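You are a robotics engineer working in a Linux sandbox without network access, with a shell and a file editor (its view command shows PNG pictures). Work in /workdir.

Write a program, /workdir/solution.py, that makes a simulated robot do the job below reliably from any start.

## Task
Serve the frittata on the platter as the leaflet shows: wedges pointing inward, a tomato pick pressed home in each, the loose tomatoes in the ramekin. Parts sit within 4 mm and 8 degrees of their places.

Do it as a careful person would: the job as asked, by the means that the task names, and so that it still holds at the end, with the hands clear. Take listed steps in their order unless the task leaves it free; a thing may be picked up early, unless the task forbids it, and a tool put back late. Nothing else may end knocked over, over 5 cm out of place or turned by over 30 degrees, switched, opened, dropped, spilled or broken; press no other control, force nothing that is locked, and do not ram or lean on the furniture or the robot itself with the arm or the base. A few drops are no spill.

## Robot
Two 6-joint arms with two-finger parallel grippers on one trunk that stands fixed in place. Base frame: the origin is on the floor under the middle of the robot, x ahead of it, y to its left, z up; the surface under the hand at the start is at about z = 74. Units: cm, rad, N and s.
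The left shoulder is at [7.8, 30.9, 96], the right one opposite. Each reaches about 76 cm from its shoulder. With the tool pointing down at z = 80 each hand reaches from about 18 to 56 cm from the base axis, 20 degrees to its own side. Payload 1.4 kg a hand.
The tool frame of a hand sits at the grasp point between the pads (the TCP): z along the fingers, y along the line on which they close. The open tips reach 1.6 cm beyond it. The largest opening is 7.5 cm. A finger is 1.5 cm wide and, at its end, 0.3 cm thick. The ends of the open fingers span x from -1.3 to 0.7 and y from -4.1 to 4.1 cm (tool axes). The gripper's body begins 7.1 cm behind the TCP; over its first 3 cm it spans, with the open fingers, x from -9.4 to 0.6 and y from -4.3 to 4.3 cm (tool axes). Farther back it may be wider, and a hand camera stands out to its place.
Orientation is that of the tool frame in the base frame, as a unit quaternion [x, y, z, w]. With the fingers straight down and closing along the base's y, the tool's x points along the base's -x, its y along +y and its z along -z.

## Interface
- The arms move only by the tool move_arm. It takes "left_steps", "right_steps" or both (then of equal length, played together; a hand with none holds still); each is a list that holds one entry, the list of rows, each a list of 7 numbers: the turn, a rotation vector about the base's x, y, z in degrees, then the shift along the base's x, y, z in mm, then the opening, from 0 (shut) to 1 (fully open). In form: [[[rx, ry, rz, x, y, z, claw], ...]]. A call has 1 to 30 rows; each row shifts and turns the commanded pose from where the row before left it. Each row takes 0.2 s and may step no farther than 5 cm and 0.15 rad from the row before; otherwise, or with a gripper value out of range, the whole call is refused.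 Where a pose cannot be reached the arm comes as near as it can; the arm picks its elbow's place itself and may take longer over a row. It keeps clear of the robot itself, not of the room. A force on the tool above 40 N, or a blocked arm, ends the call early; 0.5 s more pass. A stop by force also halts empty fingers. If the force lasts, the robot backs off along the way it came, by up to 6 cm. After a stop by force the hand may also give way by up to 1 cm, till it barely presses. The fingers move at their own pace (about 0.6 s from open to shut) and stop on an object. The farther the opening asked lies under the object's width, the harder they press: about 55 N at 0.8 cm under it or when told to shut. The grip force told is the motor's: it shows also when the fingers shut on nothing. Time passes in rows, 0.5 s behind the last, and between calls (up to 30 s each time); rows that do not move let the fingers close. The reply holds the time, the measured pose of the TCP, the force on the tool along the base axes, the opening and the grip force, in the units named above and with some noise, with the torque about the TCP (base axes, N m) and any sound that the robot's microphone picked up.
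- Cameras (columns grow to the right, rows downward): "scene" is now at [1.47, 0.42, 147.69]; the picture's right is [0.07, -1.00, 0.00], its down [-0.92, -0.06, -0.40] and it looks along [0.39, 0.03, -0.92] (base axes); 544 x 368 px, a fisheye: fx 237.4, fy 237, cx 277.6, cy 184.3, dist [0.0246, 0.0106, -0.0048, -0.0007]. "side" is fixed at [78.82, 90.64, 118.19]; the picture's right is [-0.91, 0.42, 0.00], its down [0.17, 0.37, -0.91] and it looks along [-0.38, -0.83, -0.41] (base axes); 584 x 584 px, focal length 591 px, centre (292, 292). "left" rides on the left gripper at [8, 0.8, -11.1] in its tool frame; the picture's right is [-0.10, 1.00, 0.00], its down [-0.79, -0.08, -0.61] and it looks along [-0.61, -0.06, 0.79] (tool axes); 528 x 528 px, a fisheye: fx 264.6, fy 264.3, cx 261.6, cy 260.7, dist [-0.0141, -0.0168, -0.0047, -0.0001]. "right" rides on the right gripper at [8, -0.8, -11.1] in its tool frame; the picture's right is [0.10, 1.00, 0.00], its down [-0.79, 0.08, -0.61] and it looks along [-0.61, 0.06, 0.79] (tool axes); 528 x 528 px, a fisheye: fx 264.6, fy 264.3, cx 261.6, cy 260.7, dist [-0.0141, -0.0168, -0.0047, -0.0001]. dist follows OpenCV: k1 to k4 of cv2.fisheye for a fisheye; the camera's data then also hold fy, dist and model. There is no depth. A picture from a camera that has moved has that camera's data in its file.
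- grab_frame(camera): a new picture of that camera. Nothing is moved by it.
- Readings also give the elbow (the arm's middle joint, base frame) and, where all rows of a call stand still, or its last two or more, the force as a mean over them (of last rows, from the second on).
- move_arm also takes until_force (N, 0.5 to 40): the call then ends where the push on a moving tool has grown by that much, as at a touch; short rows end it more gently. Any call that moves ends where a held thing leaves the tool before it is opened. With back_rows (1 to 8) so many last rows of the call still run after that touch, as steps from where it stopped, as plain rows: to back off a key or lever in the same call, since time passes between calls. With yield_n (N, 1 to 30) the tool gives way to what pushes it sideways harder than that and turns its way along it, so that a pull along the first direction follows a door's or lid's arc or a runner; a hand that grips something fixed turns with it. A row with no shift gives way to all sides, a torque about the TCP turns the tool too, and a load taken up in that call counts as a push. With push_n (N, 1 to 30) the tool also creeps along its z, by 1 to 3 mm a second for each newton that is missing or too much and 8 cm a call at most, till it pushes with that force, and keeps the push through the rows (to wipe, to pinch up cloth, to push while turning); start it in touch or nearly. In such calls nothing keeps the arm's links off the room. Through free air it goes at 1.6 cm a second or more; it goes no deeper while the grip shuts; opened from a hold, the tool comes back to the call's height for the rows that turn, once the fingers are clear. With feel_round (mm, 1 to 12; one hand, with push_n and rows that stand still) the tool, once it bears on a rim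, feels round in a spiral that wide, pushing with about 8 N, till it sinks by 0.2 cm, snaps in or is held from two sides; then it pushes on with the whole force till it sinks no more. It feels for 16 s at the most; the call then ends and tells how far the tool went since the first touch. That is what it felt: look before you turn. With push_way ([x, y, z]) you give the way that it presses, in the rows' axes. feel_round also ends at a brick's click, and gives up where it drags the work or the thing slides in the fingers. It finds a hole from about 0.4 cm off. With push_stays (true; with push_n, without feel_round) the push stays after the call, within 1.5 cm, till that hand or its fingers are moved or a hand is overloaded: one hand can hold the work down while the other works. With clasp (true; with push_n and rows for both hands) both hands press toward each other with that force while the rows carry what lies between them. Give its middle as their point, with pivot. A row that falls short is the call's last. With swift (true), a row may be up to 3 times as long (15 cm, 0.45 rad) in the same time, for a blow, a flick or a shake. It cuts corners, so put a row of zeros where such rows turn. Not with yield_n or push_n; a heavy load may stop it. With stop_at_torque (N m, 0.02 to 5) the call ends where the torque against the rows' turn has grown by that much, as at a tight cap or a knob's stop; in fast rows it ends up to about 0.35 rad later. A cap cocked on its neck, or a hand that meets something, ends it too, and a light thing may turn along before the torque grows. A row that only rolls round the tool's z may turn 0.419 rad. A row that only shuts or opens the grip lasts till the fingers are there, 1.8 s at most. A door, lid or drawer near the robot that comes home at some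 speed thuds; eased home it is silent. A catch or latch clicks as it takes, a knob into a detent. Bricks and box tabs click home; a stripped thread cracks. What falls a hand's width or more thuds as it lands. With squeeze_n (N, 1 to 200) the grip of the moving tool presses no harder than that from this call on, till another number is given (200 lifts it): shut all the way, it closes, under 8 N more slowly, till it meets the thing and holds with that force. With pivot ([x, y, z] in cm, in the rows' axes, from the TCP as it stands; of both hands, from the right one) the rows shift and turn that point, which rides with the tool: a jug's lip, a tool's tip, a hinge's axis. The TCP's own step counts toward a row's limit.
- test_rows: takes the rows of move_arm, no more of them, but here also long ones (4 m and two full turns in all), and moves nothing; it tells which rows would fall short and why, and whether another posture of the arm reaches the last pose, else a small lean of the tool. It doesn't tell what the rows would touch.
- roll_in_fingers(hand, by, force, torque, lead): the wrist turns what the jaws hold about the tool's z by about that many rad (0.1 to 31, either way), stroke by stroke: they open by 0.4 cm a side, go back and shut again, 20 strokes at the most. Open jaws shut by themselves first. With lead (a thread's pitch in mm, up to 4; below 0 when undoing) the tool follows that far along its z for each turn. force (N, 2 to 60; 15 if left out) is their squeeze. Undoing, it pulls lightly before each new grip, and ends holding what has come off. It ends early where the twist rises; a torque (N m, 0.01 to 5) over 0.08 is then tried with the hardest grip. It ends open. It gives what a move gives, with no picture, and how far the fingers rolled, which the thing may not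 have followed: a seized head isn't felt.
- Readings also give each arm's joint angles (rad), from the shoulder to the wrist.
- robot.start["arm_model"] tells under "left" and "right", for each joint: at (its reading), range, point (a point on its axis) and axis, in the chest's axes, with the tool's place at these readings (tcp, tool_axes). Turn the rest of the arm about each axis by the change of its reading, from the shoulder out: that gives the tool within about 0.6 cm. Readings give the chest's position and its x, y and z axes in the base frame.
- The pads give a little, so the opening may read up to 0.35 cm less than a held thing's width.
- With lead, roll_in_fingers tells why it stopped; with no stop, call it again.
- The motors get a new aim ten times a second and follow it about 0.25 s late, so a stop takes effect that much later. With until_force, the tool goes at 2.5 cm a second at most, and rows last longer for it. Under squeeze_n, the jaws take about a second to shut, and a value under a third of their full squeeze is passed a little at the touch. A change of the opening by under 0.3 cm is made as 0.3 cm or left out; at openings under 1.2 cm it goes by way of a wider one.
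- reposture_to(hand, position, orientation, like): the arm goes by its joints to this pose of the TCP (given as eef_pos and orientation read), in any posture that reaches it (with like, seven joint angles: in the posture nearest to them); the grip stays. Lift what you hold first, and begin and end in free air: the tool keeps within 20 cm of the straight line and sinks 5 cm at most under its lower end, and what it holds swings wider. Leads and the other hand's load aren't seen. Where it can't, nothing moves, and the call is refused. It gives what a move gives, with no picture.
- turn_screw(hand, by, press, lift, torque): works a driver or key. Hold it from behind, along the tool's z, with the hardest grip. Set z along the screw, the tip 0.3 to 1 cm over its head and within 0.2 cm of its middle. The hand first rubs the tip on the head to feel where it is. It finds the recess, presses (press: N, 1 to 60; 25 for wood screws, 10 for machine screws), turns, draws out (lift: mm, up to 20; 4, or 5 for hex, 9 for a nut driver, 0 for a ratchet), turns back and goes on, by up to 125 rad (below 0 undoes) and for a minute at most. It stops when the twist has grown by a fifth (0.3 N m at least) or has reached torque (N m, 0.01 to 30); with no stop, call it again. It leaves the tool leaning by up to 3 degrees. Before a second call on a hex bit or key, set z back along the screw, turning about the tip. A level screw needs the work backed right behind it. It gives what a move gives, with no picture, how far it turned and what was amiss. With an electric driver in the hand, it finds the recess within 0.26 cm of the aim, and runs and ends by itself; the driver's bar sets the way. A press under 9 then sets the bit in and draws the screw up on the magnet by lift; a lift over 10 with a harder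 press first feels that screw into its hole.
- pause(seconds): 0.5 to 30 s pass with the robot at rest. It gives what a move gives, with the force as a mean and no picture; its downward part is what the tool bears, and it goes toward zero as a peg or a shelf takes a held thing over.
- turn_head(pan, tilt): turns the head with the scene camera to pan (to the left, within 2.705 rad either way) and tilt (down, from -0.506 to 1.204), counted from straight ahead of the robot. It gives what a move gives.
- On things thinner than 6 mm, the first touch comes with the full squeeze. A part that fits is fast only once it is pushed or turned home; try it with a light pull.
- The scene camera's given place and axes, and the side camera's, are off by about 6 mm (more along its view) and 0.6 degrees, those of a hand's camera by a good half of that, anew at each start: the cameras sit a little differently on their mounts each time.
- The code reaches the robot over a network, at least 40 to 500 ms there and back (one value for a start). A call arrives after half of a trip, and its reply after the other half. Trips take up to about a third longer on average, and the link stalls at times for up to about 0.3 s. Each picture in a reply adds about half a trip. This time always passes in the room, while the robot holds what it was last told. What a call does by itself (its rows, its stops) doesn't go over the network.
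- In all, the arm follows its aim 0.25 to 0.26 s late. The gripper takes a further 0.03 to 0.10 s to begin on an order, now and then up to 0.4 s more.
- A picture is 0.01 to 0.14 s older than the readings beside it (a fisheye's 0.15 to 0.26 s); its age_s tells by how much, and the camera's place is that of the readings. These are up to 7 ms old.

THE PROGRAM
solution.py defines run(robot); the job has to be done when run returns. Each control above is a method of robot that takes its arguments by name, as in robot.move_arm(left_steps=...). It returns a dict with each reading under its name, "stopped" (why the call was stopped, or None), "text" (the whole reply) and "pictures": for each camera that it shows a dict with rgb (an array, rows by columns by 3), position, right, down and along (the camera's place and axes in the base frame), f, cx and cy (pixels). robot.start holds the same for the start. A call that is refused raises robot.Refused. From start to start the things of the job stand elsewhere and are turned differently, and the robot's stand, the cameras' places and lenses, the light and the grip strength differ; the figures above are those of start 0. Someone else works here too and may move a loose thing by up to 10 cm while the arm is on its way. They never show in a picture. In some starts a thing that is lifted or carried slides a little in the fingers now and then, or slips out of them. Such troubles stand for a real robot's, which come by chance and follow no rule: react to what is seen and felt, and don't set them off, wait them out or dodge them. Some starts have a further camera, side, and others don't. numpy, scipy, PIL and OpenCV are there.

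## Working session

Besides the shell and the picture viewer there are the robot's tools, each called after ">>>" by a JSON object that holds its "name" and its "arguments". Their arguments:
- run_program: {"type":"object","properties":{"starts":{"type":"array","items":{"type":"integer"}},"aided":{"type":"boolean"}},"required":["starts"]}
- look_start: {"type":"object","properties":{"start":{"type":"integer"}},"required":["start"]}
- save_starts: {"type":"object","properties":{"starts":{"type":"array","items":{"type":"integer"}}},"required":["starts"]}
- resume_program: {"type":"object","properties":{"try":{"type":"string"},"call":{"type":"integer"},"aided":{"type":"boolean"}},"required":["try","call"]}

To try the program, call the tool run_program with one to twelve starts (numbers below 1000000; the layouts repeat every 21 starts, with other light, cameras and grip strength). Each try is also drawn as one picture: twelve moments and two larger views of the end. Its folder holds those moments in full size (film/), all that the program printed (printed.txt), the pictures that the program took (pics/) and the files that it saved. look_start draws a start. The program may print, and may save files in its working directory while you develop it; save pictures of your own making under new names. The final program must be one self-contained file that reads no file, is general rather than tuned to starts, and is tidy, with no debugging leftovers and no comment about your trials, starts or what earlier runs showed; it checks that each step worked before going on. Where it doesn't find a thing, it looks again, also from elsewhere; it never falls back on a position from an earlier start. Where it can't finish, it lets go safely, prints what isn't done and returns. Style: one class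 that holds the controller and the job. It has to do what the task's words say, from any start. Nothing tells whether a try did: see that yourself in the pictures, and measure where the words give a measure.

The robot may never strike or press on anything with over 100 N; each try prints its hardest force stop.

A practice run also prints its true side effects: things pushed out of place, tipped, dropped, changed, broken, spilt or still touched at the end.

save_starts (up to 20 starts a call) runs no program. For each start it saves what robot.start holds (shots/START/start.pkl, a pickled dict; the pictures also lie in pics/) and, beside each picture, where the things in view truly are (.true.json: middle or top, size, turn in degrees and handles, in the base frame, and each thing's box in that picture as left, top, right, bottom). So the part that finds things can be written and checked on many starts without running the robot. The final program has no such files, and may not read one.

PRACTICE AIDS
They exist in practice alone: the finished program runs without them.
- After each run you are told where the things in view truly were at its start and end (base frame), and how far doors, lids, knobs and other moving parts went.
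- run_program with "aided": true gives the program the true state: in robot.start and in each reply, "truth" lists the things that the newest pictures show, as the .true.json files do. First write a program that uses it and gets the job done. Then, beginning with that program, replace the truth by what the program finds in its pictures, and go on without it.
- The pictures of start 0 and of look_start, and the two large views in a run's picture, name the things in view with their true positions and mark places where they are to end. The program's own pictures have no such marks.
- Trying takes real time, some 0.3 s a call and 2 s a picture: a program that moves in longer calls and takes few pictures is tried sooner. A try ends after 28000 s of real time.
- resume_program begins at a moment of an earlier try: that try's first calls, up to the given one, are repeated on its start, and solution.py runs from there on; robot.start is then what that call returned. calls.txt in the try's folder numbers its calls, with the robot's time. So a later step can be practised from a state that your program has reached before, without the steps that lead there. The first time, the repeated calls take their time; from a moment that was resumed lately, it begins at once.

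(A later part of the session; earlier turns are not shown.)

```bash
cd /workdir; cat src/b_views.py src/b_wfind.py
```

```text
# ---------------------------------------------------------------- pictures

# A pixel is described by how yellow, how red and how bright it is; a tint is a direction in that space.
TINTS = {"red": (0, 1, 0), "egg": (1, -1.5, 0), "green": (0.4, -1, 0), "blue": (-1, 0, -0.3), "white": (-1, 0, 0),
         "brown": (0, 4, -0.1)}
# By how much a tint must exceed the table's to count at all, and to count in full.
RAMPS = {"red": (0.3, 0.6), "egg": (0.08, 0.25), "green": (0.04, 0.14), "blue": (0.5, 0.9), "white": (0.06, 0.18),
         "brown": (0.05, 0.3)}
LENS_CIRCLE = 272
JOINT_SLACK = 0.002


def camera_pose(picture):
    axes = np.array([picture[key] for key in ("right", "down", "along")]).T
    return pose(Rotation.from_matrix(axes).as_matrix(), picture["position"])


def make_view(picture, arm, other):
    """A picture of a hand's camera, with its colours, its place and how far the robot lets it see."""
    red, green, blue = cv2.split(np.log(cv2.GaussianBlur(picture["rgb"].astype(np.float32), (0, 0), 0.7) + 4))
    view = Record(arm=arm, rgb=picture["rgb"], colour=cv2.merge([(red + green) / 2 - blue, red - green, (red + green + blue) / 3]),
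                  focal=np.array([picture["f"], picture["fy"]]), centre=np.array([picture["cx"], picture["cy"]]),
                  dist=picture["dist"], reading=read_angles(arm, camera_pose(picture) @ inverse(arm.seat)),
                  way=arm.way, slack=np.zeros(6))
    view.loads = joint_loads(arm, view.reading)
    view.tool, view.eye = mounted(view, arm.flaws)
    height, width = view.rgb.shape[:2]
    pixels = np.stack(np.meshgrid(np.arange(1, width, 2.0), np.arange(1, height, 2.0)), -1)
    rays = rays_of(view, pixels.reshape(-1, 2))
    depth = np.where(norm(pixels - view.centre).ravel() < LENS_CIRCLE, np.inf, 0)
    for part, frame in hand_parts(view.tool, arm.gap):
        depth = np.minimum(depth, entry(part, frame, pos(view.eye), rays, 0.2))
    for spheres in (arm_spheres(other, true_angles(other)), link_spheres(arm, view.reading)):
        for centre, radius in zip(*spheres):
            depth = np.minimum(depth, ball_entry(centre - pos(view.eye), radius + 0.5, rays))
    view.depth = np.pad(depth.reshape(pixels.shape[:2])[2:-2, 2:-2], 2).astype(np.float32)
    return view


def mounted(view, flaws):
    """The poses of the tool and of the camera, had the arm these flaws."""
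    tool = tool_pose(view.arm, view.reading + joint_flaws(flaws, view.loads, view.way) + view.slack)
    tool = shifted(tool, flaws[24:] - view.arm.flaws[24:])
    return tool, tool @ view.arm.seat @ pose(turn(flaws[18:21]), flaws[21:24])


def lens(view, angle):
    return 1 + np.polyval([*view.dist[::-1], 0], angle ** 2)


def project(view, points):
    local = (points - pos(view.eye)) @ rot(view.eye)
    aside = norm(local[..., :2]) + 1e-9
    angle = np.arctan2(aside, local[..., 2])
    return local[..., :2] * (angle * lens(view, np.minimum(angle, 1.2)) / aside)[..., None] * view.focal + view.centre


def rays_of(view, pixels):
    flat = (pixels - view.centre) / view.focal
    angle = bent = norm(flat)
    for _ in range(4):
        angle = bent / lens(view, np.minimum(angle, 1.2))
    return np.c_[unit(flat) * np.sin(angle)[:, None], np.cos(angle)] @ rot(view.eye).T


def sample(image, pixels, mode=cv2.INTER_LINEAR):
    """The image's values at any array of pixels."""
    count = pixels.size // 2
    rows = np.resize((pixels - 0.5).astype(np.float32), (count // 512 + 1, 512, 2))
    values = cv2.remap(image, rows, None, mode, borderMode=cv2.BORDER_REPLICATE)
    return values.reshape(-1, *image.shape[2:])[:count].reshape(pixels.shape[:-1] + image.shape[2:]).astype(np.float32)


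def ball_entry(centre, radius, rays):
    along = rays @ centre
    inside = radius ** 2 - centre @ centre + along ** 2
    return np.where((inside > 0) & (along > 0), along - np.sqrt(np.abs(inside)), np.inf)


def entry(part, frame, eye, rays, pad=0.0):
    """How far rays from the eye go until they enter the part."""
    eye, rays = apply(inverse(frame), eye), rays @ rot(frame)
    if part.radius:
        return ball_entry(part.middle - eye, part.radius + pad, rays)
    out = np.full(len(rays), np.inf)
    aside = part.middle - eye
    near = norm(np.cross(rays, aside)) < part.size + pad + 0.5
    slope = rays[near] @ part.planes[:, :3].T + 1e-9
    cut = -(part.planes[:, :3] @ eye + part.planes[:, 3] - pad) / slope
    first, last = np.where(slope < 0, cut, 0).max(1, initial=0), np.where(slope > 0, cut, np.inf).min(1, initial=np.inf)
    through_opening = part.hollow & (np.abs(eye[2] + first * rays[near, 2] - part.points[:, 2].max() - pad) < 0.01)
    out[near] = np.where(first < last, np.where(through_opening, last, first), np.inf)
    return out


def in_sight(view, points, blockers=()):
    """The pixels of points, and which of the points neither the robot nor a blocking part hides."""
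    pixels, away = project(view, points), points - pos(view.eye)
    seen = sample(view.depth, pixels / 2, cv2.INTER_NEAREST) > norm(away)
    for part, frame in blockers:
        if seen.any():
            seen[seen] = entry(part, frame, pos(view.eye), unit(away[seen]), 0.03) > norm(away[seen])
    return pixels, seen


def outline(part, eye):
    """Points on the part's silhouette as seen from the eye, with their tangents."""
    count = int(np.clip(14 * part.size + 20, 36, 130))
    ahead = unit(part.middle - eye)
    right = unit(np.cross(ahead, [0.3, 0.5, 0.8]))
    down = np.cross(ahead, right)
    if part.radius:
        sine, circle = min(part.radius / norm(part.middle - eye), 1), ring(1, 0, count)[:, :2]
        return (part.middle + part.radius * (np.sqrt(1 - sine ** 2) * circle @ [right, down] - sine * ahead),
                circle @ [down, -right])
    away = part.points - eye
    flat = away @ np.c_[right, down] / np.maximum(away @ ahead, 0.01)[:, None]
    corners = part.points[cv2.convexHull(flat.astype(np.float32), returnPoints=False)[:, 0]]
    sides = np.roll(corners, -1, 0) - corners
    ends = np.r_[0, np.cumsum(norm(unit(corners + sides - eye) - unit(corners - eye)))]
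    spots = (np.arange(count) + 0.5) / count * ends[-1]
    k = np.searchsorted(ends, spots) - 1
    return corners[k] + sides[k] * ((spots - ends[k]) / np.diff(ends)[k])[:, None], unit(sides[k])


def peaks(responses, steps):
    """Where each row has its maximum, between samples, and how high that is."""
    i, rows = np.clip(responses.argmax(1), 1, len(steps) - 2), np.arange(len(responses))
    before, top, after = responses[rows, i - 1], responses[rows, i], responses[rows, i + 1]
    return steps[i] + np.clip((before - after) / np.minimum(2 * (before - 2 * top + after), -1e-9), -1, 1) * (steps[1] - steps[0]), top


def shade(view, tint, pixels):
    """How strongly pixels show a tint, with no heed to shades that lie far beyond its range."""
    low, high = RAMPS[tint]
    return np.clip((sample(view.colour, pixels) - view.arm.table) @ TINTS[tint], 2 * low - high, 2 * high - low)


def find_edges(view, tint, pixels, normals, width):
    """Along each normal: the offset at which the tint ends, and how sharply it does."""
    steps = np.arange(-2.5 * width - 2, 2.5 * width + 2.01, 0.5)
    lines = pixels[:, None] + steps[:, None] * normals[:, None]
    lines = lines + np.array([-1, 0, 1])[:, None, None, None] * (normals[:, None, ::-1] * [1, -1])
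    shades, rgb = shade(view, tint, lines).mean(0), sample(view.rgb, lines).mean(0)
    drop = np.pad(shades[:, :-6] - shades[:, 6:], ((0, 0), (3, 3)))
    rough, strength = peaks(drop * np.exp(-0.5 * (steps / (1.5 * width)) ** 2), steps)
    change = np.pad(norm(rgb[:, :-4] - rgb[:, 4:]), ((0, 0), (2, 2)))
    return peaks(change * np.exp(-0.5 * ((steps - rough[:, None]) / 1.5) ** 2), steps)[0], strength


def best_shift(view, pieces, reach):
    """The shift in the picture, within reach, that lays the pieces of an outline best on the edges of their tints."""
    shifts = np.stack(grid(*[np.arange(-reach, reach + 1, 2.0)] * 2), -1)
    drop = np.hstack([shade(view, tint, pixels + shifts[:, None] - 3 * normals) - shade(view, tint, pixels + shifts[:, None] + 3 * normals)
                      for _, pixels, normals, tint in pieces])
    return shifts[np.argmax(np.clip(drop, -0.3, 0.3).mean(1) - 0.03 * (norm(shifts) / reach) ** 2)]


def trace(view, thing, width, others=(), reach=0):
    """The visible outline of a thing: its own points, where the picture shows them, the normals, the contrast."""
    eye, own = apply(inverse(thing.pose), pos(view.eye)), [part for part in SHAPES[thing.kind] if part.tint]
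    pieces = []
    for part in own:
        points, tangents = outline(part, eye)
        spot = unit(apply(thing.pose, part.middle) - pos(view.eye))
        blockers = [(other, thing.pose) for other in own if other is not part]
        for other, frame in others:
            away = apply(frame, other.middle) - pos(view.eye)
            if norm(np.cross(away, spot)) < other.size + part.size * norm(away) / norm(part.middle - eye) + 0.5:
                blockers.append((other, frame))
        pixels, seen = in_sight(view, apply(thing.pose, points), blockers)
        normals = unit(project(view, apply(thing.pose, points + 0.02 * tangents)) - pixels)[:, ::-1] * [1, -1]
        normals *= np.sign((normals * (pixels - project(view, apply(thing.pose, part.middle)))).sum(1))[:, None]
        if seen.any():
            pieces.append((points[seen], pixels[seen], normals[seen], part.tint))
    if sum(len(piece[0]) for piece in pieces) < 10:
        return None
    points, pixels, normals = (np.concatenate([piece[i] for piece in pieces]) for i in range(3))
    shift = best_shift(view, pieces, reach) if reach else 0
    offsets, strength = np.hstack([find_edges(view, tint, at + shift, out, width) for _, at, out, tint in pieces])
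    return Record(view=view, thing=thing, points=points, pixels=pixels + shift + offsets[:, None] * normals,
                  normals=normals, strength=strength)


def misses(sighting):
    """By how many pixels the outline misses the edges, and how that changes as its points move."""
    points = apply(sighting.thing.pose, sighting.points)
    errors = ((project(sighting.view, points + np.vstack([[0, 0, 0], 1e-3 * np.eye(3)])[:, None]) - sighting.pixels) * sighting.normals).sum(-1)
    return errors[0], points, (errors[1:] - errors[0]).T * 1e3


def on_edge(sighting):
    errors, _, slopes = misses(sighting)
    return (np.abs(errors) < 0.9 + 0.04 * norm(slopes)) & (sighting.strength > 0.08)


def adjust(views, things, widths, others=(), reach=0, arms=()):
    """Fits the poses of things to their outlines in the views; given arms, it fits their flaws as well.

    Each thing is held to thing.anchor with thing.hold, a weight matrix on its twist. It gets thing.due,
    the number of its outline's points in sight, thing.shown, those that lie on an edge, and their share, thing.match.
    """
    spans = [slice(6 * i, 6 * i + 6) for i in range(len(things))]
    first = 6 * len(things)
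    flaw_spans = {arm.name: np.arange(27) + first + 27 * i for i, arm in enumerate(arms)}
    slack_spans = [np.arange(6) + first + 27 * len(arms) + 6 * i for i in range(len(views) if arms else 0)]
    size = first + 27 * len(arms) + 6 * len(slack_spans)
    for width in widths:
        sightings = [(i, j, trace(view, thing, width, parts_of([t for t in [*things, *others] if t is not thing]), reach))
                     for i, view in enumerate(views) for j, thing in enumerate(things)]
        sightings = [entry for entry in sightings if entry[2]]
        for loose in (8, 3, 1.5, 1, 1) if reach else (2, 1, 1):
            normal, pull = 1e-6 * np.eye(size), np.zeros(size)
            for thing, span in zip(things, spans):
                normal[span, span] += thing.hold
                pull[span] -= thing.hold @ twist_to(thing.anchor, thing.pose)
            for arm in arms:
                span = flaw_spans[arm.name]
                normal[np.ix_(span, span)] += arm.flaw_hold
                pull[span] -= arm.flaw_hold @ (arm.flaws - arm.flaw_mean)
            levers = []
            for view, span in zip(views, slack_spans):
                normal[span, span] += JOINT_SLACK ** -2
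                pull[span] -= view.slack / JOINT_SLACK ** 2
                lever = np.array([twist_to(view.eye, mounted(view, view.arm.flaws + step)[1]) for step in 1e-5 * np.eye(27)]).T * 1e5
                levers.append(np.hstack([lever, lever[:, :6]]))
            for i, j, sighting in sightings:
                errors, points, slopes = misses(sighting)
                terms, index = np.hstack([np.cross(points - pos(things[j].pose), slopes), slopes]), np.r_[spans[j]]
                if arms:
                    terms = np.hstack([terms, -np.hstack([np.cross(points - pos(views[i].eye), slopes), slopes]) @ levers[i]])
                    index = np.r_[index, flaw_spans[views[i].arm.name], slack_spans[i]]
                weights = np.clip(sighting.strength / 0.15, 0, 1) / (1 + (errors / (0.6 * width * loose)) ** 2) / width ** 2
                normal[np.ix_(index, index)] += terms.T @ (terms * weights[:, None])
                pull[index] -= terms.T @ (weights * errors)
            step = np.linalg.solve(normal, pull)
            for thing, span in zip(things, spans):
                thing.pose = nudged(thing.pose, step[span])
            for arm in arms:
                arm.flaws = arm.flaws + step[flaw_spans[arm.name]]
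            for view, span in zip(views, slack_spans):
                view.slack = view.slack + step[span]
                view.tool, view.eye = mounted(view, view.arm.flaws)
        reach = 0
    for thing in things:
        hits = [on_edge(sighting) for _, _, sighting in sightings if sighting.thing is thing]
        thing.shown, thing.due = sum(hit.sum() for hit in hits), sum(len(hit) for hit in hits)
        thing.match = thing.shown / max(thing.due, 1)
    return sightings


# ---------------------------------------------------------------- finding things

CELL = 0.4
MAP = np.stack(np.meshgrid(np.arange(20, 90, CELL), np.arange(-64, 74, CELL), [TABLE], indexing="ij"), -1)[:, :, 0]
COUNTS = {"platter": 1, "board": 1, "holder": 1, "tray": 1, "ramekin": 1, "tomato": 4, "wedge": 6, "pick": 6}
FIXTURES = ("platter", "board", "holder", "tray")
# The heights above the table at which the origin of a thing lies when it rests flat.
RESTS = {"ramekin": (0, FLOOR), "tomato": (1.19, 1.19 + FLOOR, 1.59 + FLOOR), "pick": (1.19,), "wedge": (1.3, 1.3 + FLOOR, 2.5)}
LEAST_MATCH = {"wedge": 0.72, "tomato": 0.7, "ramekin": 0.6}
ON_ITS_SIDE = about(0, np.pi / 2) @ about(2, deg(15.6))
YAWS = about(2, deg(np.arange(0, 360, 10)))
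# How a kind is searched for: the levels at which the views are merged, the heights of its origin, its rotations.
SEARCHES = {
    "platter": ((1.0,), (0,), YAWS[:1]), "ramekin": ((1.0, 2.6), (0,), YAWS[:1]), "board": ((1.1,), (0,), YAWS[:18]),
    "holder": ((2.3,), (0,), YAWS[:18]), "tray": ((0.5,), (0,), YAWS[:18]),
    "tomato": ((1.2, 2.0, 2.8, 3.6), (1.2, 2.0, 2.8), YAWS[:1]),
    "wedge": ((0.7, 1.9, 3.1, 4.3), (1.3, 2.5), np.concatenate([YAWS, YAWS @ ON_ITS_SIDE])),
}


def tie(thing, tilt, yaw, aside, height, anchor=None):
    """Says how well the pose of a thing is known."""
    thing.anchor = thing.pose if anchor is None else anchor
    thing.hold = np.diag(np.array([tilt, tilt, yaw, aside, aside, height]) ** -2.0)
    return thing


def make_thing(kind, frame):
    thing = Record(kind=kind, pose=frame, match=0.0, shown=0, due=0, home=False, tries=0, laid_aside=False)
    return tie(thing, *{"wedge": (0.2, 0.3, 2, 0.8), "pick": (0.3, 0.3, 2, 0.8), "tomato": (0.01, 0.01, 2, 0.8),
                        "ramekin": (0.03, 0.01, 2, 0.4)}.get(kind, (0.002, 0.2, 3, 0.02)))


def let_rest(thing):
    """Ties a thing to the surface under it if it seems to lie flat on it."""
    rests = TABLE + np.array(RESTS.get(thing.kind, [0]))
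    rest = rests[np.argmin(np.abs(rests - thing.pose[2, 3]))]
    rolls = thing.kind in ("tomato", "pick")
    tilt, yaw = {"tomato": (0.001, 0.001), "ramekin": (0.05, 0.001)}.get(thing.kind, (0.3, 0.3))
    near = abs(rest - max(thing.pose[2, 3], rests[0])) < (0.4 if thing.kind == "ramekin" else 0.22)
    if near and (rolls or thing.pose[2, 2] > np.cos(deg(4))):
        level = rot(thing.pose) if rolls else about(2, heading(thing.pose[:3, 0]))
        return tie(thing, tilt if rolls else 0.003, yaw, 2, 0.03, pose(level, [*thing.pose[:2, 3], rest]))
    return tie(thing, tilt, yaw, 2, 0.8)


def fall(thing):
    """How far a tomato falls when it is let go; all else is set down."""
    rests = TABLE + np.array(RESTS["tomato"])
    return thing.pose[2, 3] - rests[rests < thing.pose[2, 3] + 0.3].max(initial=rests[0]) if thing.kind == "tomato" else 0


def table_colour(views):
    """The colour of the table in one camera; most of the near half of the map is bare."""
    colours = []
    for view in views:
        pixels, seen = in_sight(view, MAP[5:105:3, 50:290:3])
        colours.append(sample(view.colour, pixels[seen]))
    return np.median(np.concatenate(colours), 0)


def shares(views, points, tint, blockers=()):
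    """The share of the views that show a tint at each point; near and steep views count most."""
    total, weights = 0, 1e-4
    for view in views:
        pixels, seen = in_sight(view, points, blockers)
        away, colour = points - pos(view.eye), sample(view.colour, pixels) - view.arm.table
        weight = seen * (np.abs(away[..., 2]) + 2) / norm(away) ** 2
        total, weights = total + weight * np.interp(colour @ TINTS[tint], RAMPS[tint], (0, 1)), weights + weight
    return total / weights


def likely_poses(layers, kind, rotations, heights):
    """Poses at which a shape fills a volume of shares, with little around it: clusters of rivals, best first."""
    part = SHAPES[kind][0]
    steps = CELL * np.arange(-int(part.size / CELL) - 4, int(part.size / CELL) + 5)
    patch = np.stack(np.meshgrid(steps, steps, [0], indexing="ij"), -1)[:, :, 0]
    frames, scores = [], []
    for rotation, height in itertools.product(rotations, heights):
        local = np.array([patch + (level - height) * UP for level in layers]) @ rotation
        depth = (local @ part.planes[:, :3].T + part.planes[:, 3]).max(-1)
        inside, around = (depth < 0) & (depth > -3), (depth > 0.2) & (depth < 1.3)
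        around &= (np.array(list(layers)) > height + (part.points @ rotation[2]).min())[:, None, None]
        if inside.any():
            kernels = inside / inside.sum() - 0.8 * around / around.sum()
            scores.append(sum(cv2.filter2D(share, -1, kernel, borderType=cv2.BORDER_CONSTANT) for share, kernel in zip(layers.values(), kernels)))
            frames.append(pose(rotation, height * UP))
    scores, frames = np.array(scores), np.array(frames)
    best = scores.max(0)
    tops = np.argwhere((best == ndimage.maximum_filter(best, 7)) & (best > 0.1))
    clusters = []
    for i, j in sorted(tops, key=lambda top: -best[tuple(top)]):
        window = np.s_[max(i - 5, 0):i + 6, max(j - 5, 0):j + 6]
        local = scores[:, window[0], window[1]].reshape(len(frames), -1)
        rivals = []
        for k in np.argsort(-local.max(1)):
            frame = shifted(frames[k], MAP[window].reshape(-1, 3)[local[k].argmax()])
            if local[k].max() < 0.75 * best[i, j] or len(rivals) == 4:
                break
            if all(norm(twist_to(frame, rival) * [2, 2, 2, 0.6, 0.6, 1]) > 1 for rival in rivals):
                rivals.append(frame)
        clusters.append(rivals)
    return clusters


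def pick_through(views, centre, blockers=()):
    """The pose of a pick with its tomato here that best explains the green around it, and how green that is."""
    yaw, rise = grid(deg(np.arange(0, 360, 10)), deg([-90, -65, -40, -15, 10, 35, 60, 90]))
    frames = pose(about(2, yaw) @ about(1, np.pi / 2 - rise), centre)
    slices = apply(frames, np.vstack([ring(1.1, -1.55, 12), ring(0.5, -1.8, 4)]))
    green = shares(views, slices, "green", [*blockers, (SHAPES["tomato"][0], frames[0])]).mean(-1)
    return frames[green.argmax()], green.max()


def fitted(views, kind, frames, others):
    """The thing that fits the views best, from these first guesses at its pose."""
    rivals = []
    for frame in frames:
        rivals.append(make_thing(kind, frame))
        if kind in FIXTURES:
            adjust(views, rivals[-1:], (6, 4), others, reach=24)
        adjust(views, rivals[-1:], (4, 2, 1.2), others, reach=6)
        if rivals[-1].match > 0.8:
            break
    return max(rivals, key=lambda thing: thing.match * thing.shown ** 0.25)


def candidates(views, kind):
    """Clusters of poses at which the views suggest a thing of this kind."""
    levels, heights, rotations = SEARCHES[kind]
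    layers = {level: shares(views, MAP + level * UP, SHAPES[kind][0].tint).astype(np.float32) for level in levels}
    return likely_poses(layers, kind, rotations, heights)


def find_things(views, known):
    """The things in the views that are not among the known ones."""
    things = list(known)
    for kinds in (("ramekin",), ("wedge",), ("board",), ("holder",), ("tray",), ("tomato", "pick")):
        clusters = candidates(views, kinds[0]) if any(missing(things, kind) for kind in kinds) else []
        for rivals in clusters[:40]:
            if any(missing(things, kind) for kind in kinds) and not taken(things, kinds[0], rivals[0]):
                thing = fitted(views, kinds[0], rivals, things)
                if "pick" in kinds:
                    frame, green = pick_through(views, pos(thing.pose), parts_of(things))
                    thing = fitted(views, "pick", [frame], things) if green > 0.35 else thing
                if missing(things, thing.kind) and plausible(views, thing, things):
                    things.append(let_rest(thing))
    return things[len(known):]


def missing(things, kind):
    return COUNTS[kind] - sum(thing.kind == kind for thing in things)


def taken(things, kind, frame):
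    """Whether a thing of this kind would lie in one of the things."""
    middle = apply(frame, [SHAPES[kind][0].middle])
    size, round_thing = SHAPES[kind][0].size, kind in ("tomato", "pick")
    return any(distance_to(thing, middle)[0] < (0.9 if round_thing else 0.2)
               or (thing.kind == kind and norm(pos(thing.pose) - pos(frame)) < 0.6 * size)
               for thing in things if round_thing or thing.kind not in ("tomato", "pick"))


def plausible(views, thing, others):
    """Whether a fitted thing lies on the edges, is filled with its tint and has a place of its own."""
    part = SHAPES[thing.kind][0]
    inner = apply(thing.pose, part.middle + 0.75 * (part.points - part.middle))
    filled = shares(views, inner, part.tint, parts_of(others)).mean() if thing.kind in ("wedge", "tomato") else 1
    return (thing.match > LEAST_MATCH.get(thing.kind, 0.5) and thing.shown > 20 and filled > 0.55
            and -0.5 < apply(thing.pose, part.points)[:, 2].min() - TABLE < 4 and not taken(others, thing.kind, thing.pose))


def align_ribs(views, platter, others, span=31):
    """Turns the model of the platter onto its ribs, which show as light strips between dark lines."""
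    turns = deg(np.arange(-span, span + 0.1, 0.5))
    rib, radius = grid(np.arange(6) * SECTOR, np.arange(6.0, 13.5))
    tops, aside = radius[:, None] * polar(turns[:, None] + rib) + 1.2 * UP, 0.4 * polar(turns[:, None] + rib + np.pi / 2)
    contrast = 0
    for view in views:
        pixels, seen = in_sight(view, apply(platter.pose, np.array([tops, tops + aside, tops - aside])), parts_of(others))
        middle, left, right = sample(view.colour, pixels)[..., 2]
        contrast += (np.clip(2 * np.minimum(middle - left, middle - right), -0.1, 0.4) * seen.all(0)).sum(1)
    (found,), (strength,) = peaks(contrast[None], turns)
    if strength > 2:
        platter.pose = platter.pose @ pose(about(2, found), np.zeros(3))


def hole_depth(views, wedge, others):
    """How much darker than its surroundings the spot of the hole is on the wedge's top; 0 if no view shows it."""
    spots = HOLE + np.vstack([[0, 0, 0], ring(0.13, 0, 6)])[:, None] + np.vstack([[0, 0, 0], ring(0.55, 0, 8)])
    total, weights = 0, 0.02
    for view in views:
        pixels, seen = in_sight(view, apply(wedge.pose, spots), parts_of(others))
        light, away = sample(view.colour, pixels)[..., 2], pos(view.eye) - apply(wedge.pose, HOLE)
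        weight = seen.all() * max(unit(away) @ wedge.pose[:3, 2] - 0.25, 0) * (20 / norm(away)) ** 2
        total, weights = total + weight * (np.percentile(light[:, 1:], 25, axis=1) - light[:, 0]).max(), weights + weight
    return total / weights


def among(thing, things):
    return any(thing is other for other in things)


def but(things, *left_out):
    return [thing for thing in things if not among(thing, left_out)]


def hold_still(thing, loose):
    """Ties a thing to its pose, so that a single view moves it across the line of sight but not along it."""
    if loose:
        return let_rest(thing)
    if thing.kind in FIXTURES:
        return tie(thing, 0.001, 0.01, 0.1, 0.01, let_rest(thing).anchor)
    return tie(thing, 0.02, 0.02, 0.1, 0.1)


def make_out(views, things, arms):
    """Adds what the views show to the things; the better the things are known, the better the arms' flaws are."""
    if missing(things, "platter"):
        for rivals in candidates(views, "platter")[:1]:
            things.insert(0, make_thing("platter", rivals[0]))
    adjust(views, things[:1], (6, 4, 2.5, 1.5), things[1:], reach=30, arms=arms)
    for _ in range(4):
        new = find_things(views, things)
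        things += new
        rough = [thing for thing in things if thing.kind in FIXTURES[1:]]
        for widths in (2, 1.2, 1), (1,):
            adjust(views, [let_rest(thing) for thing in but(things, *rough)], widths, rough, arms=arms)
        adjust(views, rough, (3, 2, 1.2), but(things, *rough), reach=6)
        if not new or not any(missing(things, kind) for kind in COUNTS):
            break


def vanished(thing, things):
    """Whether the last fit of a known thing had it in sight and did not find it, or found one of the others."""
    if thing.kind not in FIXTURES and taken(but(things, thing), thing.kind, thing.pose):
        return True
    return thing.due > 16 and thing.match < 0.6 * LEAST_MATCH.get(thing.kind, 0.6)


def still_there(views, things):
    """Those of the things that the views show where they were."""
    for thing in things:
        adjust(views, [hold_still(thing, not thing.home)], (3, 1.5), but(things, thing), reach=6)
    return [thing for thing in things if not vanished(thing, things)]
```

```bash
cd /workdir; cat src/c_room.py src/d_plan.py
```

```text
# ---------------------------------------------------------------- obstacles

TALL = 30.0
BODY_MIDDLE, BODY_HALF = np.array([0.0, 0.0, 80.0]), np.array([18.0, 46.5, 9.0])


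def unknown_heights():
    """What is taken for granted before the survey: the room above the middle of the table is free."""
    return np.where((MAP[..., 0] > 72) | (MAP[..., 1] < -43.5), TALL, 8.0)


def strangeness(view, things):
    """For each pixel, from 0 to 1: how unlike wood its colour is, and the same with dark patches counted in."""
    yellow, red, light = np.moveaxis(view.colour - view.arm.table, -1, 0)
    coloured = np.max([-yellow / 0.14, -red / 0.07, (yellow - np.maximum(red, 0)) / 0.2, red / 0.35], 0)
    dark = cv2.morphologyEx(light, cv2.MORPH_BLACKHAT, np.ones((35, 35))) / 0.4
    known = np.zeros(light.shape, np.uint8)
    for part, frame in parts_of(things):
        cv2.fillPoly(known, [np.int32(project(view, apply(frame, outline(part, apply(inverse(frame), pos(view.eye)))[0])))], 1)
    return np.clip(2 * np.dstack([coloured, np.maximum(coloured, dark)]) - 1.3, 0, 1) * (1 - cv2.dilate(known, np.ones((5, 5))))[..., None]


def map_heights(views, things):
    """The height of whatever else stands on the table: up to where many views see bare wood through it."""
    heights, left = np.zeros(MAP.shape[:2] + (2,)), np.ones(MAP.shape[:2], bool)
    for part, frame in parts_of(things):
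        corners = (apply(frame, part.points) - MAP[0, 0])[:, 1::-1] / CELL
        left &= cv2.fillConvexPoly(np.zeros(left.shape), cv2.convexHull(np.int32(corners.round())), 1) == 0
    left = np.dstack([ndimage.binary_erosion(left, iterations=2, border_value=1)] * 2)
    blockers = parts_of(thing for thing in things if thing.kind in ("ramekin", "wedge"))
    images = [strangeness(view, things) for view in views]
    for level in np.r_[0.8:8:0.8, 9:TALL:2]:
        cells = left[..., 1].copy()
        points, covered, total, weights = MAP[cells] + level * UP, 0, 0, 1e-4
        for view, image in zip(views, images):
            pixels, seen = in_sight(view, points, blockers)
            weight = (seen / norm(points - pos(view.eye)))[:, None]
            total, weights = total + weight * sample(image, pixels), weights + weight
            covered += in_sight(view, points)[1][:, None]
        left[cells] &= np.where(covered > 1, total > 0.6 * weights, unknown_heights()[cells][:, None] > level)
        left = ndimage.binary_opening(left, np.ones((2, 2, 1)))
        heights[left] = level + (0.8 if level < 8 else 2)
    # The robot's own body shows behind the map's near edge. What is merely dark and flat is a shadow.
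    heights[:10] = heights[10]
    return np.where(heights[..., 1] > 3.5, heights[..., 1], heights[..., 0])


def distance_field(heights):
    """The distance to the nearest obstacle, up to 7 cm, in layers above the table."""
    flat = np.array([cv2.distanceTransform((heights <= z).astype(np.uint8), cv2.DIST_L2, 5) for z in np.arange(0, TALL, CELL)])
    flat = np.clip((flat - 1) * CELL, -CELL, 7)
    field = flat.copy()
    for i in range(1, int(7 / CELL)):
        field[i:] = np.minimum(field[i:], np.hypot(flat[:-i], (i - 0.5) * CELL))
    return np.moveaxis(field, 0, -1)


def room_around(scene, points):
    """The distance from points to the mapped obstacles, the robot's body, the things and the table.

    The table's top is known best of all, so it counts as a little farther off than it is.
    """
    flat = points.reshape(-1, 3)
    room = ndimage.map_coordinates(scene.field, ((flat - MAP[0, 0]) / CELL).T, order=1, mode="nearest")
    room = np.minimum(room, np.maximum(2 * (flat[:, 2] - TABLE) + 0.1, -1))
    room = np.minimum(room, (np.abs(flat - BODY_MIDDLE) - BODY_HALF).max(1) - 1.5)
    low = np.flatnonzero(flat[:, 2] < TABLE + 11)
    for thing in scene.things:
        span = max(norm(part.middle) + part.size for part in SHAPES[thing.kind]) + 4
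        near = low[norm(flat[low] - pos(thing.pose)) < span]
        room[near] = np.minimum(room[near], distance_to(thing, flat[near]))
    return room.reshape(points.shape[:-1])


def clearance(scene, arm, q, gap, load=None):
    """For each posture, the least room around the hand, the links and the points of a load, given in the tool's frame."""
    tools, (links, radii) = tool_pose(arm, q), link_spheres(arm, q)
    points, radii = [hand_points(tools, gap), links], np.r_[HAND[:, 3], radii]
    if load is not None:
        points, radii = points + [apply(tools, load)], np.r_[radii, np.zeros(len(load))]
    return (room_around(scene, np.concatenate(points, -2)) - radii).min(-1)


def arms_apart(arm, q, other, other_q):
    (mine, my_radii), (theirs, their_radii) = arm_spheres(arm, q), arm_spheres(other, other_q)
    return (norm(mine[..., :, None, :] - theirs[..., None, :, :]) - my_radii[:, None] - their_radii).min((-1, -2))


# ---------------------------------------------------------------- planning

HOVER = 4.5
PAD = np.array([0.05, 0.0, 1.0])
FINGERTIP = np.array([0.2, 0.0, 1.3])
TILTS = deg(np.r_[-45:30:7.5, 30:66:4])
FLIPS = np.array([0, np.pi])


def strain(arm, q):
    """What speaks against postures for coming near a joint's stop or the end of the reach; infinite beyond it."""
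    room = joint_room(arm, q)
    return np.where(room < 0, np.inf, 12 * np.maximum(0.25 - room, 0) ** 2 + 5 * np.maximum(0.8 - q[..., 2], 0) ** 2)


def crowding(room):
    return np.where(room < 0.05, np.inf, 6 * np.maximum(0.8 - room, 0) ** 2)


def entry_strain(arm, tools):
    return strain(arm, joint_angles(arm, tools)) + 0.3 * strain(arm, joint_angles(arm, backed(tools, HOVER)))


def entry_room(scene, arm, tools, gaps):
    """The least room around the hand on its way down to these poses."""
    return np.min([clearance(scene, arm, joint_angles(arm, backed(tools, height)), gaps) + 0.15 * height
                   for height in (0, 1, 2.5)], 0)


def without(scene, *things):
    return Record(things=but(scene.things, *things), field=scene.field)


def cheapest(costs, surcharge, patience=2000):
    """The index and the total of the best choice, where the surcharge is too slow to be reckoned for all."""
    order = np.argsort(costs)[:min(np.isfinite(costs).sum(), patience)]
    best, least = None, np.inf
    for first in range(0, len(order), 100):
        chunk = order[first:first + 100]
        if costs[chunk[0]] >= least - 0.05:
            break
        totals = costs[chunk] + surcharge(chunk)
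        if totals.min() < least:
            best, least = chunk[totals.argmin()], totals.min()
    return best, least


def on_its_side(thing):
    return thing.kind == "wedge" and abs(thing.pose[2, 2]) < 0.6


def tip_angle(held):
    """How far a held pick's tip points from the fingers' way toward the camera."""
    return np.arctan2(-held[..., 0, 2], -held[..., 2, 2])


def pinches_slice(held):
    """Whether fingers that close on a pick's tomato would meet the slice under it first."""
    x, y, z = np.moveaxis(apply(held, ring(1.33, -1.28, 24)), -1, 0)
    front, back = (np.interp(-z, -FINGER[:, 0], FINGER[:, i]) for i in (1, 2))
    return ((np.abs(y) > 1.1) & (z < 1.7) & (x < front + 0.1) & (x > back - 0.1)).any(-1)


def grasps(thing):
    """Poses of the tool that take hold of a thing, the openings to come with, and what speaks against each."""
    at, banks = pos(thing.pose), deg(np.arange(-32, 33, 8))
    if thing.kind == "ramekin":
        around, flip, skew, bank, tilt = grid(deg(np.arange(0, 360, 15)), FLIPS, deg([-30, -15, 0, 15, 30]), 2 * banks[2:-2], TILTS)
        seats = pose(about(2, around) @ about(0, deg(-15)), at + 3.8 * polar(around + np.pi / 2) + 2.2 * UP)
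        gaps, costs = np.full(len(tilt), 2.6), (skew / 0.3) ** 2 + (bank / 0.25) ** 2
    elif on_its_side(thing):
        flip, skew, bank, tilt = grid(FLIPS, deg([-12, 0, 12]), banks[1:-1], TILTS)
        seats = pose(about(2, heading(thing.pose[:3, 2]) + np.pi / 2), apply(thing.pose, [1.6, 0, 0]))
        gaps, costs = np.full(len(tilt), 4.4), (skew / 0.25) ** 2 + (bank / 0.22) ** 2
    elif thing.kind == "wedge":
        along, rise, spare, flip, skew, bank, tilt = grid([0.6, 1.4, 2.3], [0, 0.4], [1.4, 2.3], FLIPS, deg([-12, 0, 12]), banks[1:-1], TILTS)
        # The fingers bear on the tapered sides with that edge of theirs which is nearest to the wide end.
        edges = apply(placed(tool_rotation(flip, 0 * bank, tilt), PAD, (rise - 0.1)[:, None] * UP), FINGER_EDGES)
        high, low = (np.where(edges[..., 2] < level, edges[..., 0], -9).max(1) for level in (1.1, 0.1))
        seats = thing.pose @ pose(np.eye(3), np.c_[along - high, 0 * along, rise - 0.1])
        gaps = 2.85 + 0.56 * along + spare
        costs = (skew / 0.25) ** 2 + (bank / 0.22) ** 2 + (along - 1.4) ** 2 + rise + 2 * (high - low) ** 2
    elif thing.kind == "tomato":
        rise, gaps, flip, skew, bank, tilt = grid([0, 0.2, 0.35], [3.1, 3.9], FLIPS, deg(np.arange(-90, 90, 10)), banks, TILTS)
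        seats, costs = pose(np.eye(3), at + rise[:, None] * UP), (bank / 0.4) ** 2 + (rise / 0.25) ** 2
    else:
        along, rise, narrow, flip, skew, bank, tilt = grid([0, 0.3, -2.9], [0, 0.25], [0, 0.8], FLIPS, deg(np.arange(-40, 41, 10)), banks, TILTS)
        seats = pose(about(2, heading(thing.pose[:3, 2])), at + np.outer(along, thing.pose[:3, 2]) + rise[:, None] * UP)
        gaps, costs = np.where(along < 0, 2.3, 4.0) - narrow, (bank / 0.4) ** 2 + (rise / 0.25) ** 2 + np.where(along < 0, 6, along)
    tools = seats @ placed(tool_rotation(flip + skew, bank, tilt), PAD, np.zeros(3))
    if thing.kind == "pick":
        held = inverse(tools) @ thing.pose
        costs = costs + np.where(along < 0, (held[:, 1, 2] / 0.4) ** 2, (held[:, 1, 2] / 0.25) ** 2 + 2 * pinches_slice(held))
    return Record(tools=tools, gaps=gaps, costs=costs + 0.5 * (tilt - 0.25) ** 2)


def plan_grasp(scene, arm, thing, places=None):
    """The best grasp from which the thing can go to one of the places; with none given, a pick is to be pivoted."""
    options = grasps(thing)
    costs = options.costs + entry_strain(arm, options.tools)
    able = np.isfinite(costs)
    tools, gaps, costs = options.tools[able], options.gaps[able], costs[able]
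    holds, ends = inverse(thing.pose) @ tools, tools.copy()
    if places:
        onward = np.full(len(tools), np.inf)
        for frame, cost in zip(places.frames, places.costs):
            totals = cost + strain(arm, joint_angles(arm, frame @ holds))
            ends[totals < onward], onward = frame @ holds[totals < onward], np.minimum(onward, totals)
        costs = costs + onward
    elif thing.kind == "pick":
        held = inverse(holds)
        costs[(tip_angle(held) < deg(40)) | (np.abs(held[:, 1, 2]) > 0.3) | (norm(pos(held) - PAD) > 0.6)] = np.inf

    def surcharge(k):
        after = crowding(entry_room(without(scene, thing), arm, ends[k], gaps[k]) + 0.1) if places else 0
        return crowding(entry_room(scene, arm, tools[k], gaps[k])) + after

    best, cost = cheapest(costs, surcharge)
    return None if best is None else Record(arm=arm, thing=thing, tool=tools[best], gap=gaps[best], cost=cost)


def plan_release(scene, arm, places):
    """The best of the places for what the hand holds, and how wide to open there."""
    choice, spare = grid(np.arange(len(places.frames)), [1.8, 1.2, 0.7])
    tools = places.frames[choice] @ inverse(arm.held)
    costs = places.costs[choice] + entry_strain(arm, tools) + 0.5 * (1.8 - spare) ** 2
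    costs += 0.7 * np.abs(joint_angles(arm, shifted(tools, HOVER * UP)) - arm.reading).max(1)
    best, cost = cheapest(costs, lambda k: crowding(entry_room(scene, arm, tools[k], arm.gap + spare[k]) + 0.1))
    return None if best is None else Record(frame=places.frames[choice[best]], gap=arm.gap + spare[best], cost=cost)


def on_platter(platter, angle, radius, height):
    return platter.pose @ pose(about(2, angle), radius * polar(angle) + height * UP)


def slots(platter):
    return on_platter(platter, (np.arange(6) + 0.5) * SECTOR, WEDGE_PLACE, FLOOR + 1.3)


def ramekin_places(platter):
    return Record(frames=on_platter(platter, deg(np.arange(0.0, 360, 10)), 0, FLOOR), costs=np.zeros(36))


def tomato_places(arm, platter, ramekin, tomatoes):
    """Places in the ramekin beside the tomatoes there: the leaflet's square, from the far side, and as low as can be."""
    angle, drop = grid(deg(np.arange(0, 360, 15)), [0.1, 0.5, 0.9, 1.3, 1.8])
    spots = pos(ramekin.pose) + 1.75 * polar(angle + heading(platter.pose[:3, 0])) + (1.58 + drop[:, None]) * UP
    costs = 0.6 * drop ** 2 + 2 * np.sin(2 * angle) ** 2 - 0.15 * (norm(spots[:, :2] - arm.base[:2]) - norm(pos(ramekin.pose)[:2] - arm.base[:2]))
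    for tomato in tomatoes:
        away = spots - pos(tomato.pose)
        costs += np.where(norm(away) < 2.4, np.inf, 4 * np.maximum(2.5 - norm(away[:, :2]), 0) ** 2)
    spot, yaw, bank, tilt = grid(np.flatnonzero(np.isfinite(costs)), deg(np.arange(-60, 61, 20)), deg([-15, 0, 15]), deg(np.arange(10, 46, 7)))
    rotations = tool_rotation(heading(pos(ramekin.pose) - arm.base) + yaw, bank, tilt)
    return Record(frames=pose(rotations @ rot(arm.held), spots[spot]), costs=costs[spot] + bank ** 2)


def levelled(thing):
    """The rotation nearest to the thing's in which it lies at rest."""
    axis = thing.pose[:3, 2]
    if thing.kind == "pick":
        return turn_between(axis, polar(heading(axis)) - 0.08 * UP) @ rot(thing.pose)
    if on_its_side(thing):
        faces = SHAPES["wedge"][0].planes[:, :3] @ rot(thing.pose).T
        return turn_between(faces[faces[:, 2].argmin()], -UP) @ rot(thing.pose)
    return turn_between(axis, UP * np.sign(axis[2])) @ rot(thing.pose)


def spare_places(scene, arm, user, thing):
    """Free places on the table where an arm can lay a thing so that it is handy for the arm that is to use it."""
    x, y = grid(np.arange(27, 50, 2.0), np.arange(-36, 46, 2.0))
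    spots, scene = np.c_[x, y, TABLE + 0 * x], without(scene, thing)
    room = room_around(scene, spots[:, None] + np.vstack([ring(0, 2, 1), ring(2.8, 2, 8), ring(5.5, 2, 16)])).min(1)
    costs = np.where(room < 1.5, np.inf, 0.5 * (4.1 - room) ** 2) + 0.02 * norm(spots - pos(thing.pose))
    for base in (arm.base, user.base):
        costs += (np.maximum(np.abs(norm(spots[:, :2] - base[:2]) - 38) - 4, 0) / 4) ** 2
    for platter in (other for other in scene.things if other.kind == "platter"):
        costs += (np.maximum(25 - norm(spots - pos(platter.pose)), 0) / 2) ** 2
    best = np.argsort(costs)[:9:4]
    spot, yaw, askew = grid(best, deg(np.arange(0, 360, 15)), [0, 1])
    rotations = about(2, yaw) @ np.array([levelled(thing), rot(thing.pose)])[askew]
    points = np.vstack([part.points for part in SHAPES[thing.kind]])
    frames = pose(rotations, spots[spot] + (0.03 - (rotations[:, 2] @ points.T).min(1))[:, None] * UP)
    # Wedges are best taken from behind, picks from beyond their tip.
    axis = {"wedge": -rotations[:, :, 0], "pick": rotations[:, :, 2]}.get(thing.kind)
    off = 0 if axis is None else wrap(heading(axis) - heading(spots[spot] - user.base))
    return Record(frames=frames, costs=costs[spot] - costs[best[0]] + 2 * off ** 2 + 8 * askew)


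def plan_shove(scene, arm, wedge):
    """A push with the shut fingertips that topples a wedge off its side, or swings its tip round to where it can be taken."""
    if on_its_side(wedge):
        up = np.sign(wedge.pose[2, 1])
        after = wedge.pose @ pose(about(0, up * np.pi / 2), [0, -1.0 * up, -3.1])
        pushes = [([2.6, 1.3 * up, 3.0], [2.6, 1.3 * up, -2.2], pose(about(2, heading(after[:3, 0])), pos(after)))]
    else:
        pushes = [([-2.6, 2.6 * side, 0.1], [-2.6, -2.8 * side, 0.1], wedge.pose @ placed(about(2, side * deg(35)), [2.7, 0, 0], [2.7, 0, 0]))
                  for side in (1, -1)]
    yaw, bank, tilt = grid(heading(pos(wedge.pose) - arm.base) + deg(np.arange(-90, 91, 15)), deg([-30, -15, 0, 15, 30]), TILTS)
    plans = []
    for start, end, after in pushes:
        starts, ends = (placed(tool_rotation(yaw, bank, tilt), FINGERTIP, apply(wedge.pose, point)) for point in (start, end))
        off = wrap(heading(after[:3, 0]) - heading(pos(after) - arm.base), np.pi)
        costs = entry_strain(arm, starts) + entry_strain(arm, ends) + bank ** 2 + 0.5 * tilt ** 2 + 2 * off ** 2
        best, cost = cheapest(costs, lambda k: crowding(entry_room(scene, arm, starts[k], 0.0))
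                              + crowding(entry_room(without(scene, wedge), arm, ends[k], 0.0)))
        if best is not None:
            plans.append(Record(start=starts[best], end=ends[best], after=after, cost=cost))
    return min(plans, key=lambda plan: plan.cost, default=None)


def turning(platter, goal, angle, steps):
    """Poses of the platter on its way to a place, turning by an angle."""
    return pose(about(2, steps * angle) @ rot(platter.pose), pos(platter.pose) + np.outer(steps, goal - pos(platter.pose)))


RIM_GAP = 2.0


def rim_grips(scene, arm, platter, frames):
    """The best pinches on the rim with which the hand can follow the platter through these poses."""
    around, flip, lean, tilt = grid(deg(np.arange(0, 360, 3)), FLIPS, deg([10, 20, 30]), deg(np.arange(-40, 41, 10)))
    seats = pose(about(2, around - np.pi / 2) @ about(0, -lean), 14.12 * polar(around) + 1.03 * UP)
    grips = seats @ placed(tool_rotation(flip, 0 * flip, tilt), FINGERTIP, np.zeros(3))
    costs = np.max([entry_strain(arm, frame @ grips) for frame in frames], 0) + 3 * (lean - 0.45) ** 2 + tilt ** 2
    order = np.argsort(costs)[:min(np.isfinite(costs).sum(), 900)]
    grips, costs = grips[order], costs[order]
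    aside = without(scene, platter, *(thing for thing in scene.things if thing.home))
    rooms = [entry_room(scene, arm, frames[0] @ grips, RIM_GAP)] + [entry_room(aside, arm, frame @ grips, RIM_GAP) for frame in frames[1:]]
    costs = costs + crowding(np.min(rooms, 0) + 0.15)
    order = np.argsort(costs)[:min(np.isfinite(costs).sum(), 120)]
    return grips[order], costs[order]


def plan_turn(scene, arms, platter, frames):
    """A pinch on the rim for each hand, in the platter's frame: far apart, and clear of each other."""
    (lefts, left_costs), (rights, right_costs) = (rim_grips(scene, arm, platter, frames) for arm in arms)
    i, j = grid(np.arange(len(lefts)), np.arange(len(rights)))
    costs = left_costs[i] + right_costs[j] + (np.maximum(26 - norm(pos(lefts[i]) - pos(rights[j])), 0) / 7) ** 2

    def surcharge(k):
        left, right = joint_angles(arms[0], frames[:, None] @ lefts[i[k]]), joint_angles(arms[1], frames[:, None] @ rights[j[k]])
        return crowding(arms_apart(arms[0], left, arms[1], right).min(0) - 2.5)

    best, _ = cheapest(costs, surcharge, 15000)
    return None if best is None else [lefts[i[best]], rights[j[best]]]


PEG = np.array([0.1, 0.0, 0.7])
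PEG_RADIUS = 3.1
# A pick is turned in the fingers until its tip leans by this much from their way.
TIP_ANGLE = deg(30)


def peg_poses(tool, held, rotation, angles, back=0.0):
    """Poses of the helping hand whose shut fingertips lie across the stick of a held pick at these angles."""
    offsets = PEG_RADIUS * np.stack([np.sin(angles), np.full(len(angles), -held[1, 2]), np.cos(angles)], -1)
    return placed(rotation, PEG + back * UP, apply(tool, pos(held) + offsets))


def plan_pivot(scene, arm, helper):
    """Where the two hands meet to turn a pick: the holding hand's pose and the helping hand's rotation."""
    spots = np.stack(grid(np.arange(34, 45, 2), np.arange(-16, 1, 2), TABLE + np.arange(8, 15)), -1)
    yaw = heading(spots - helper.base)
    tools = placed(tool_rotation(yaw + np.pi / 2, 0 * yaw, deg(10) + 0 * yaw), PAD, spots)
    rotations = about(2, yaw) @ about(1, deg(-65)) @ about(2, -np.pi / 2) @ DOWNWARD
    pegs = joint_angles(helper, np.array([peg_poses(tool, arm.held, rotation, deg([150, 90, 30])) for tool, rotation in zip(tools, rotations)]))
    q = joint_angles(arm, tools)
    costs = strain(arm, q) + strain(helper, pegs).max(1) + 0.15 * spots[:, 2] + 0.004 * norm(spots[:, :2] - [41, -6]) ** 2
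    swept = PAD + np.vstack([ring(4, 0, 12)[:, [0, 2, 1]]])
    best, _ = cheapest(costs, lambda k: crowding(np.minimum(clearance(scene, arm, q[k], arm.gap, swept),
                                                            clearance(scene, helper, pegs[k], 0.0).min(1)) - 1.5))
    if best is None:
        raise RuntimeError("no room to turn the pick")
    return tools[best], rotations[best]


def pick_places(wedge, held):
    """Poses of a held pick that stands pressed home in a wedge."""
    upright = turn_between(held[:3, 2], UP) @ rot(held)
    return Record(frames=pose(about(2, deg(np.arange(0, 360, 6))) @ upright, apply(wedge.pose, PICK_SEAT)), costs=np.zeros(60))


def load_points(arm):
    """The corners of what the hand holds, in the tool's frame."""
    if arm.load:
        return apply(arm.held, np.vstack([part.points[::1 + len(part.points) // 20] for part in SHAPES[arm.load.kind]]))
    return None


def detours(arm, start, goal):
    """Lists of postures that end at the goal: the direct way first, then higher ones and ones nearer to the robot."""
    def lifted(q, up, back):
        return joint_angles(arm, shifted(tool_pose(arm, q), up * UP - back * polar(q[0])))

    yield [goal]
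    for up, back in ((3, 0), (6, 0), (6, 6), (12, 4), (16, 14)):
        yield [lifted((start + goal) / 2, up, back), goal]
        yield [lifted(start, up, back), lifted(goal, up, back), goal]
        yield [lifted(start, up, back), lifted((start + goal) / 2, up + 3, back + 8), lifted(goal, up, back), goal]


def viewpoint(scene, arm, point, earlier=(), wanted=UP, distances=(6, 10)):
    """A posture from which the hand's camera looks at a point, from another side than the earlier views did."""
    yaw, bank, tilt, aside, ahead = grid(heading(point - arm.base) + deg(np.arange(-100, 101, 20)), deg([-30, -15, 0, 15, 30]),
                                         deg(np.arange(-30, 46, 15)), [2.5, 7], distances)
    tools = placed(tool_rotation(yaw, bank, tilt), np.c_[aside, 0 * aside, ahead], point)
    q, sights = joint_angles(arm, tools), unit(pos(tools @ arm.seat) - point)
    costs = 4 * (1 - sights @ wanted) + 0.3 * np.abs(q - arm.reading).max(1) + 0.05 * ahead + strain(arm, q)
    for view in earlier:
        costs += 3 * np.exp(-(norm(sights - unit(pos(view.eye) - point)) / 0.45) ** 2)
    best, _ = cheapest(costs, lambda k: crowding(clearance(scene, arm, q[k], FULL_GAP, load_points(arm)) - 1.2))
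    if best is None:
        raise RuntimeError("no place to look from")
    return q[best]


def in_place(things, platter, thing, tolerance):
    """Whether a thing is where the leaflet shows it."""
    served = [other for other in things if other.home]
    if thing.kind == "tomato":
        spots = [apply(inverse(other.pose), pos(thing.pose)) for other in served if other.kind == "ramekin"]
        return any(norm(spot[:2]) < 2.8 and spot[2] < 2.6 for spot in spots)
    if thing.kind == "pick":
        return any(norm(apply(other.pose, PICK_SEAT) - pos(thing.pose)) < 0.5 for other in served if other.kind == "wedge") and thing.pose[2, 2] > 0.9
    places = slots(platter) if thing.kind == "wedge" else ramekin_places(platter).frames
    errors = np.array([twist_to(place, thing.pose) for place in places])
    return bool(((norm(errors[:, 3:5]) < tolerance) & (np.abs(errors[:, 5]) < 0.4) & (norm(errors[:, :3]) < deg(6))).any())


def over_platter(platter, thing):
    points = np.vstack([apply(thing.pose, part.points) for part in SHAPES[thing.kind]])
    return distance_to(platter, points).min() < 0.4 or norm(points[:, :2] - platter.pose[:2, 3]).min() < 14
```

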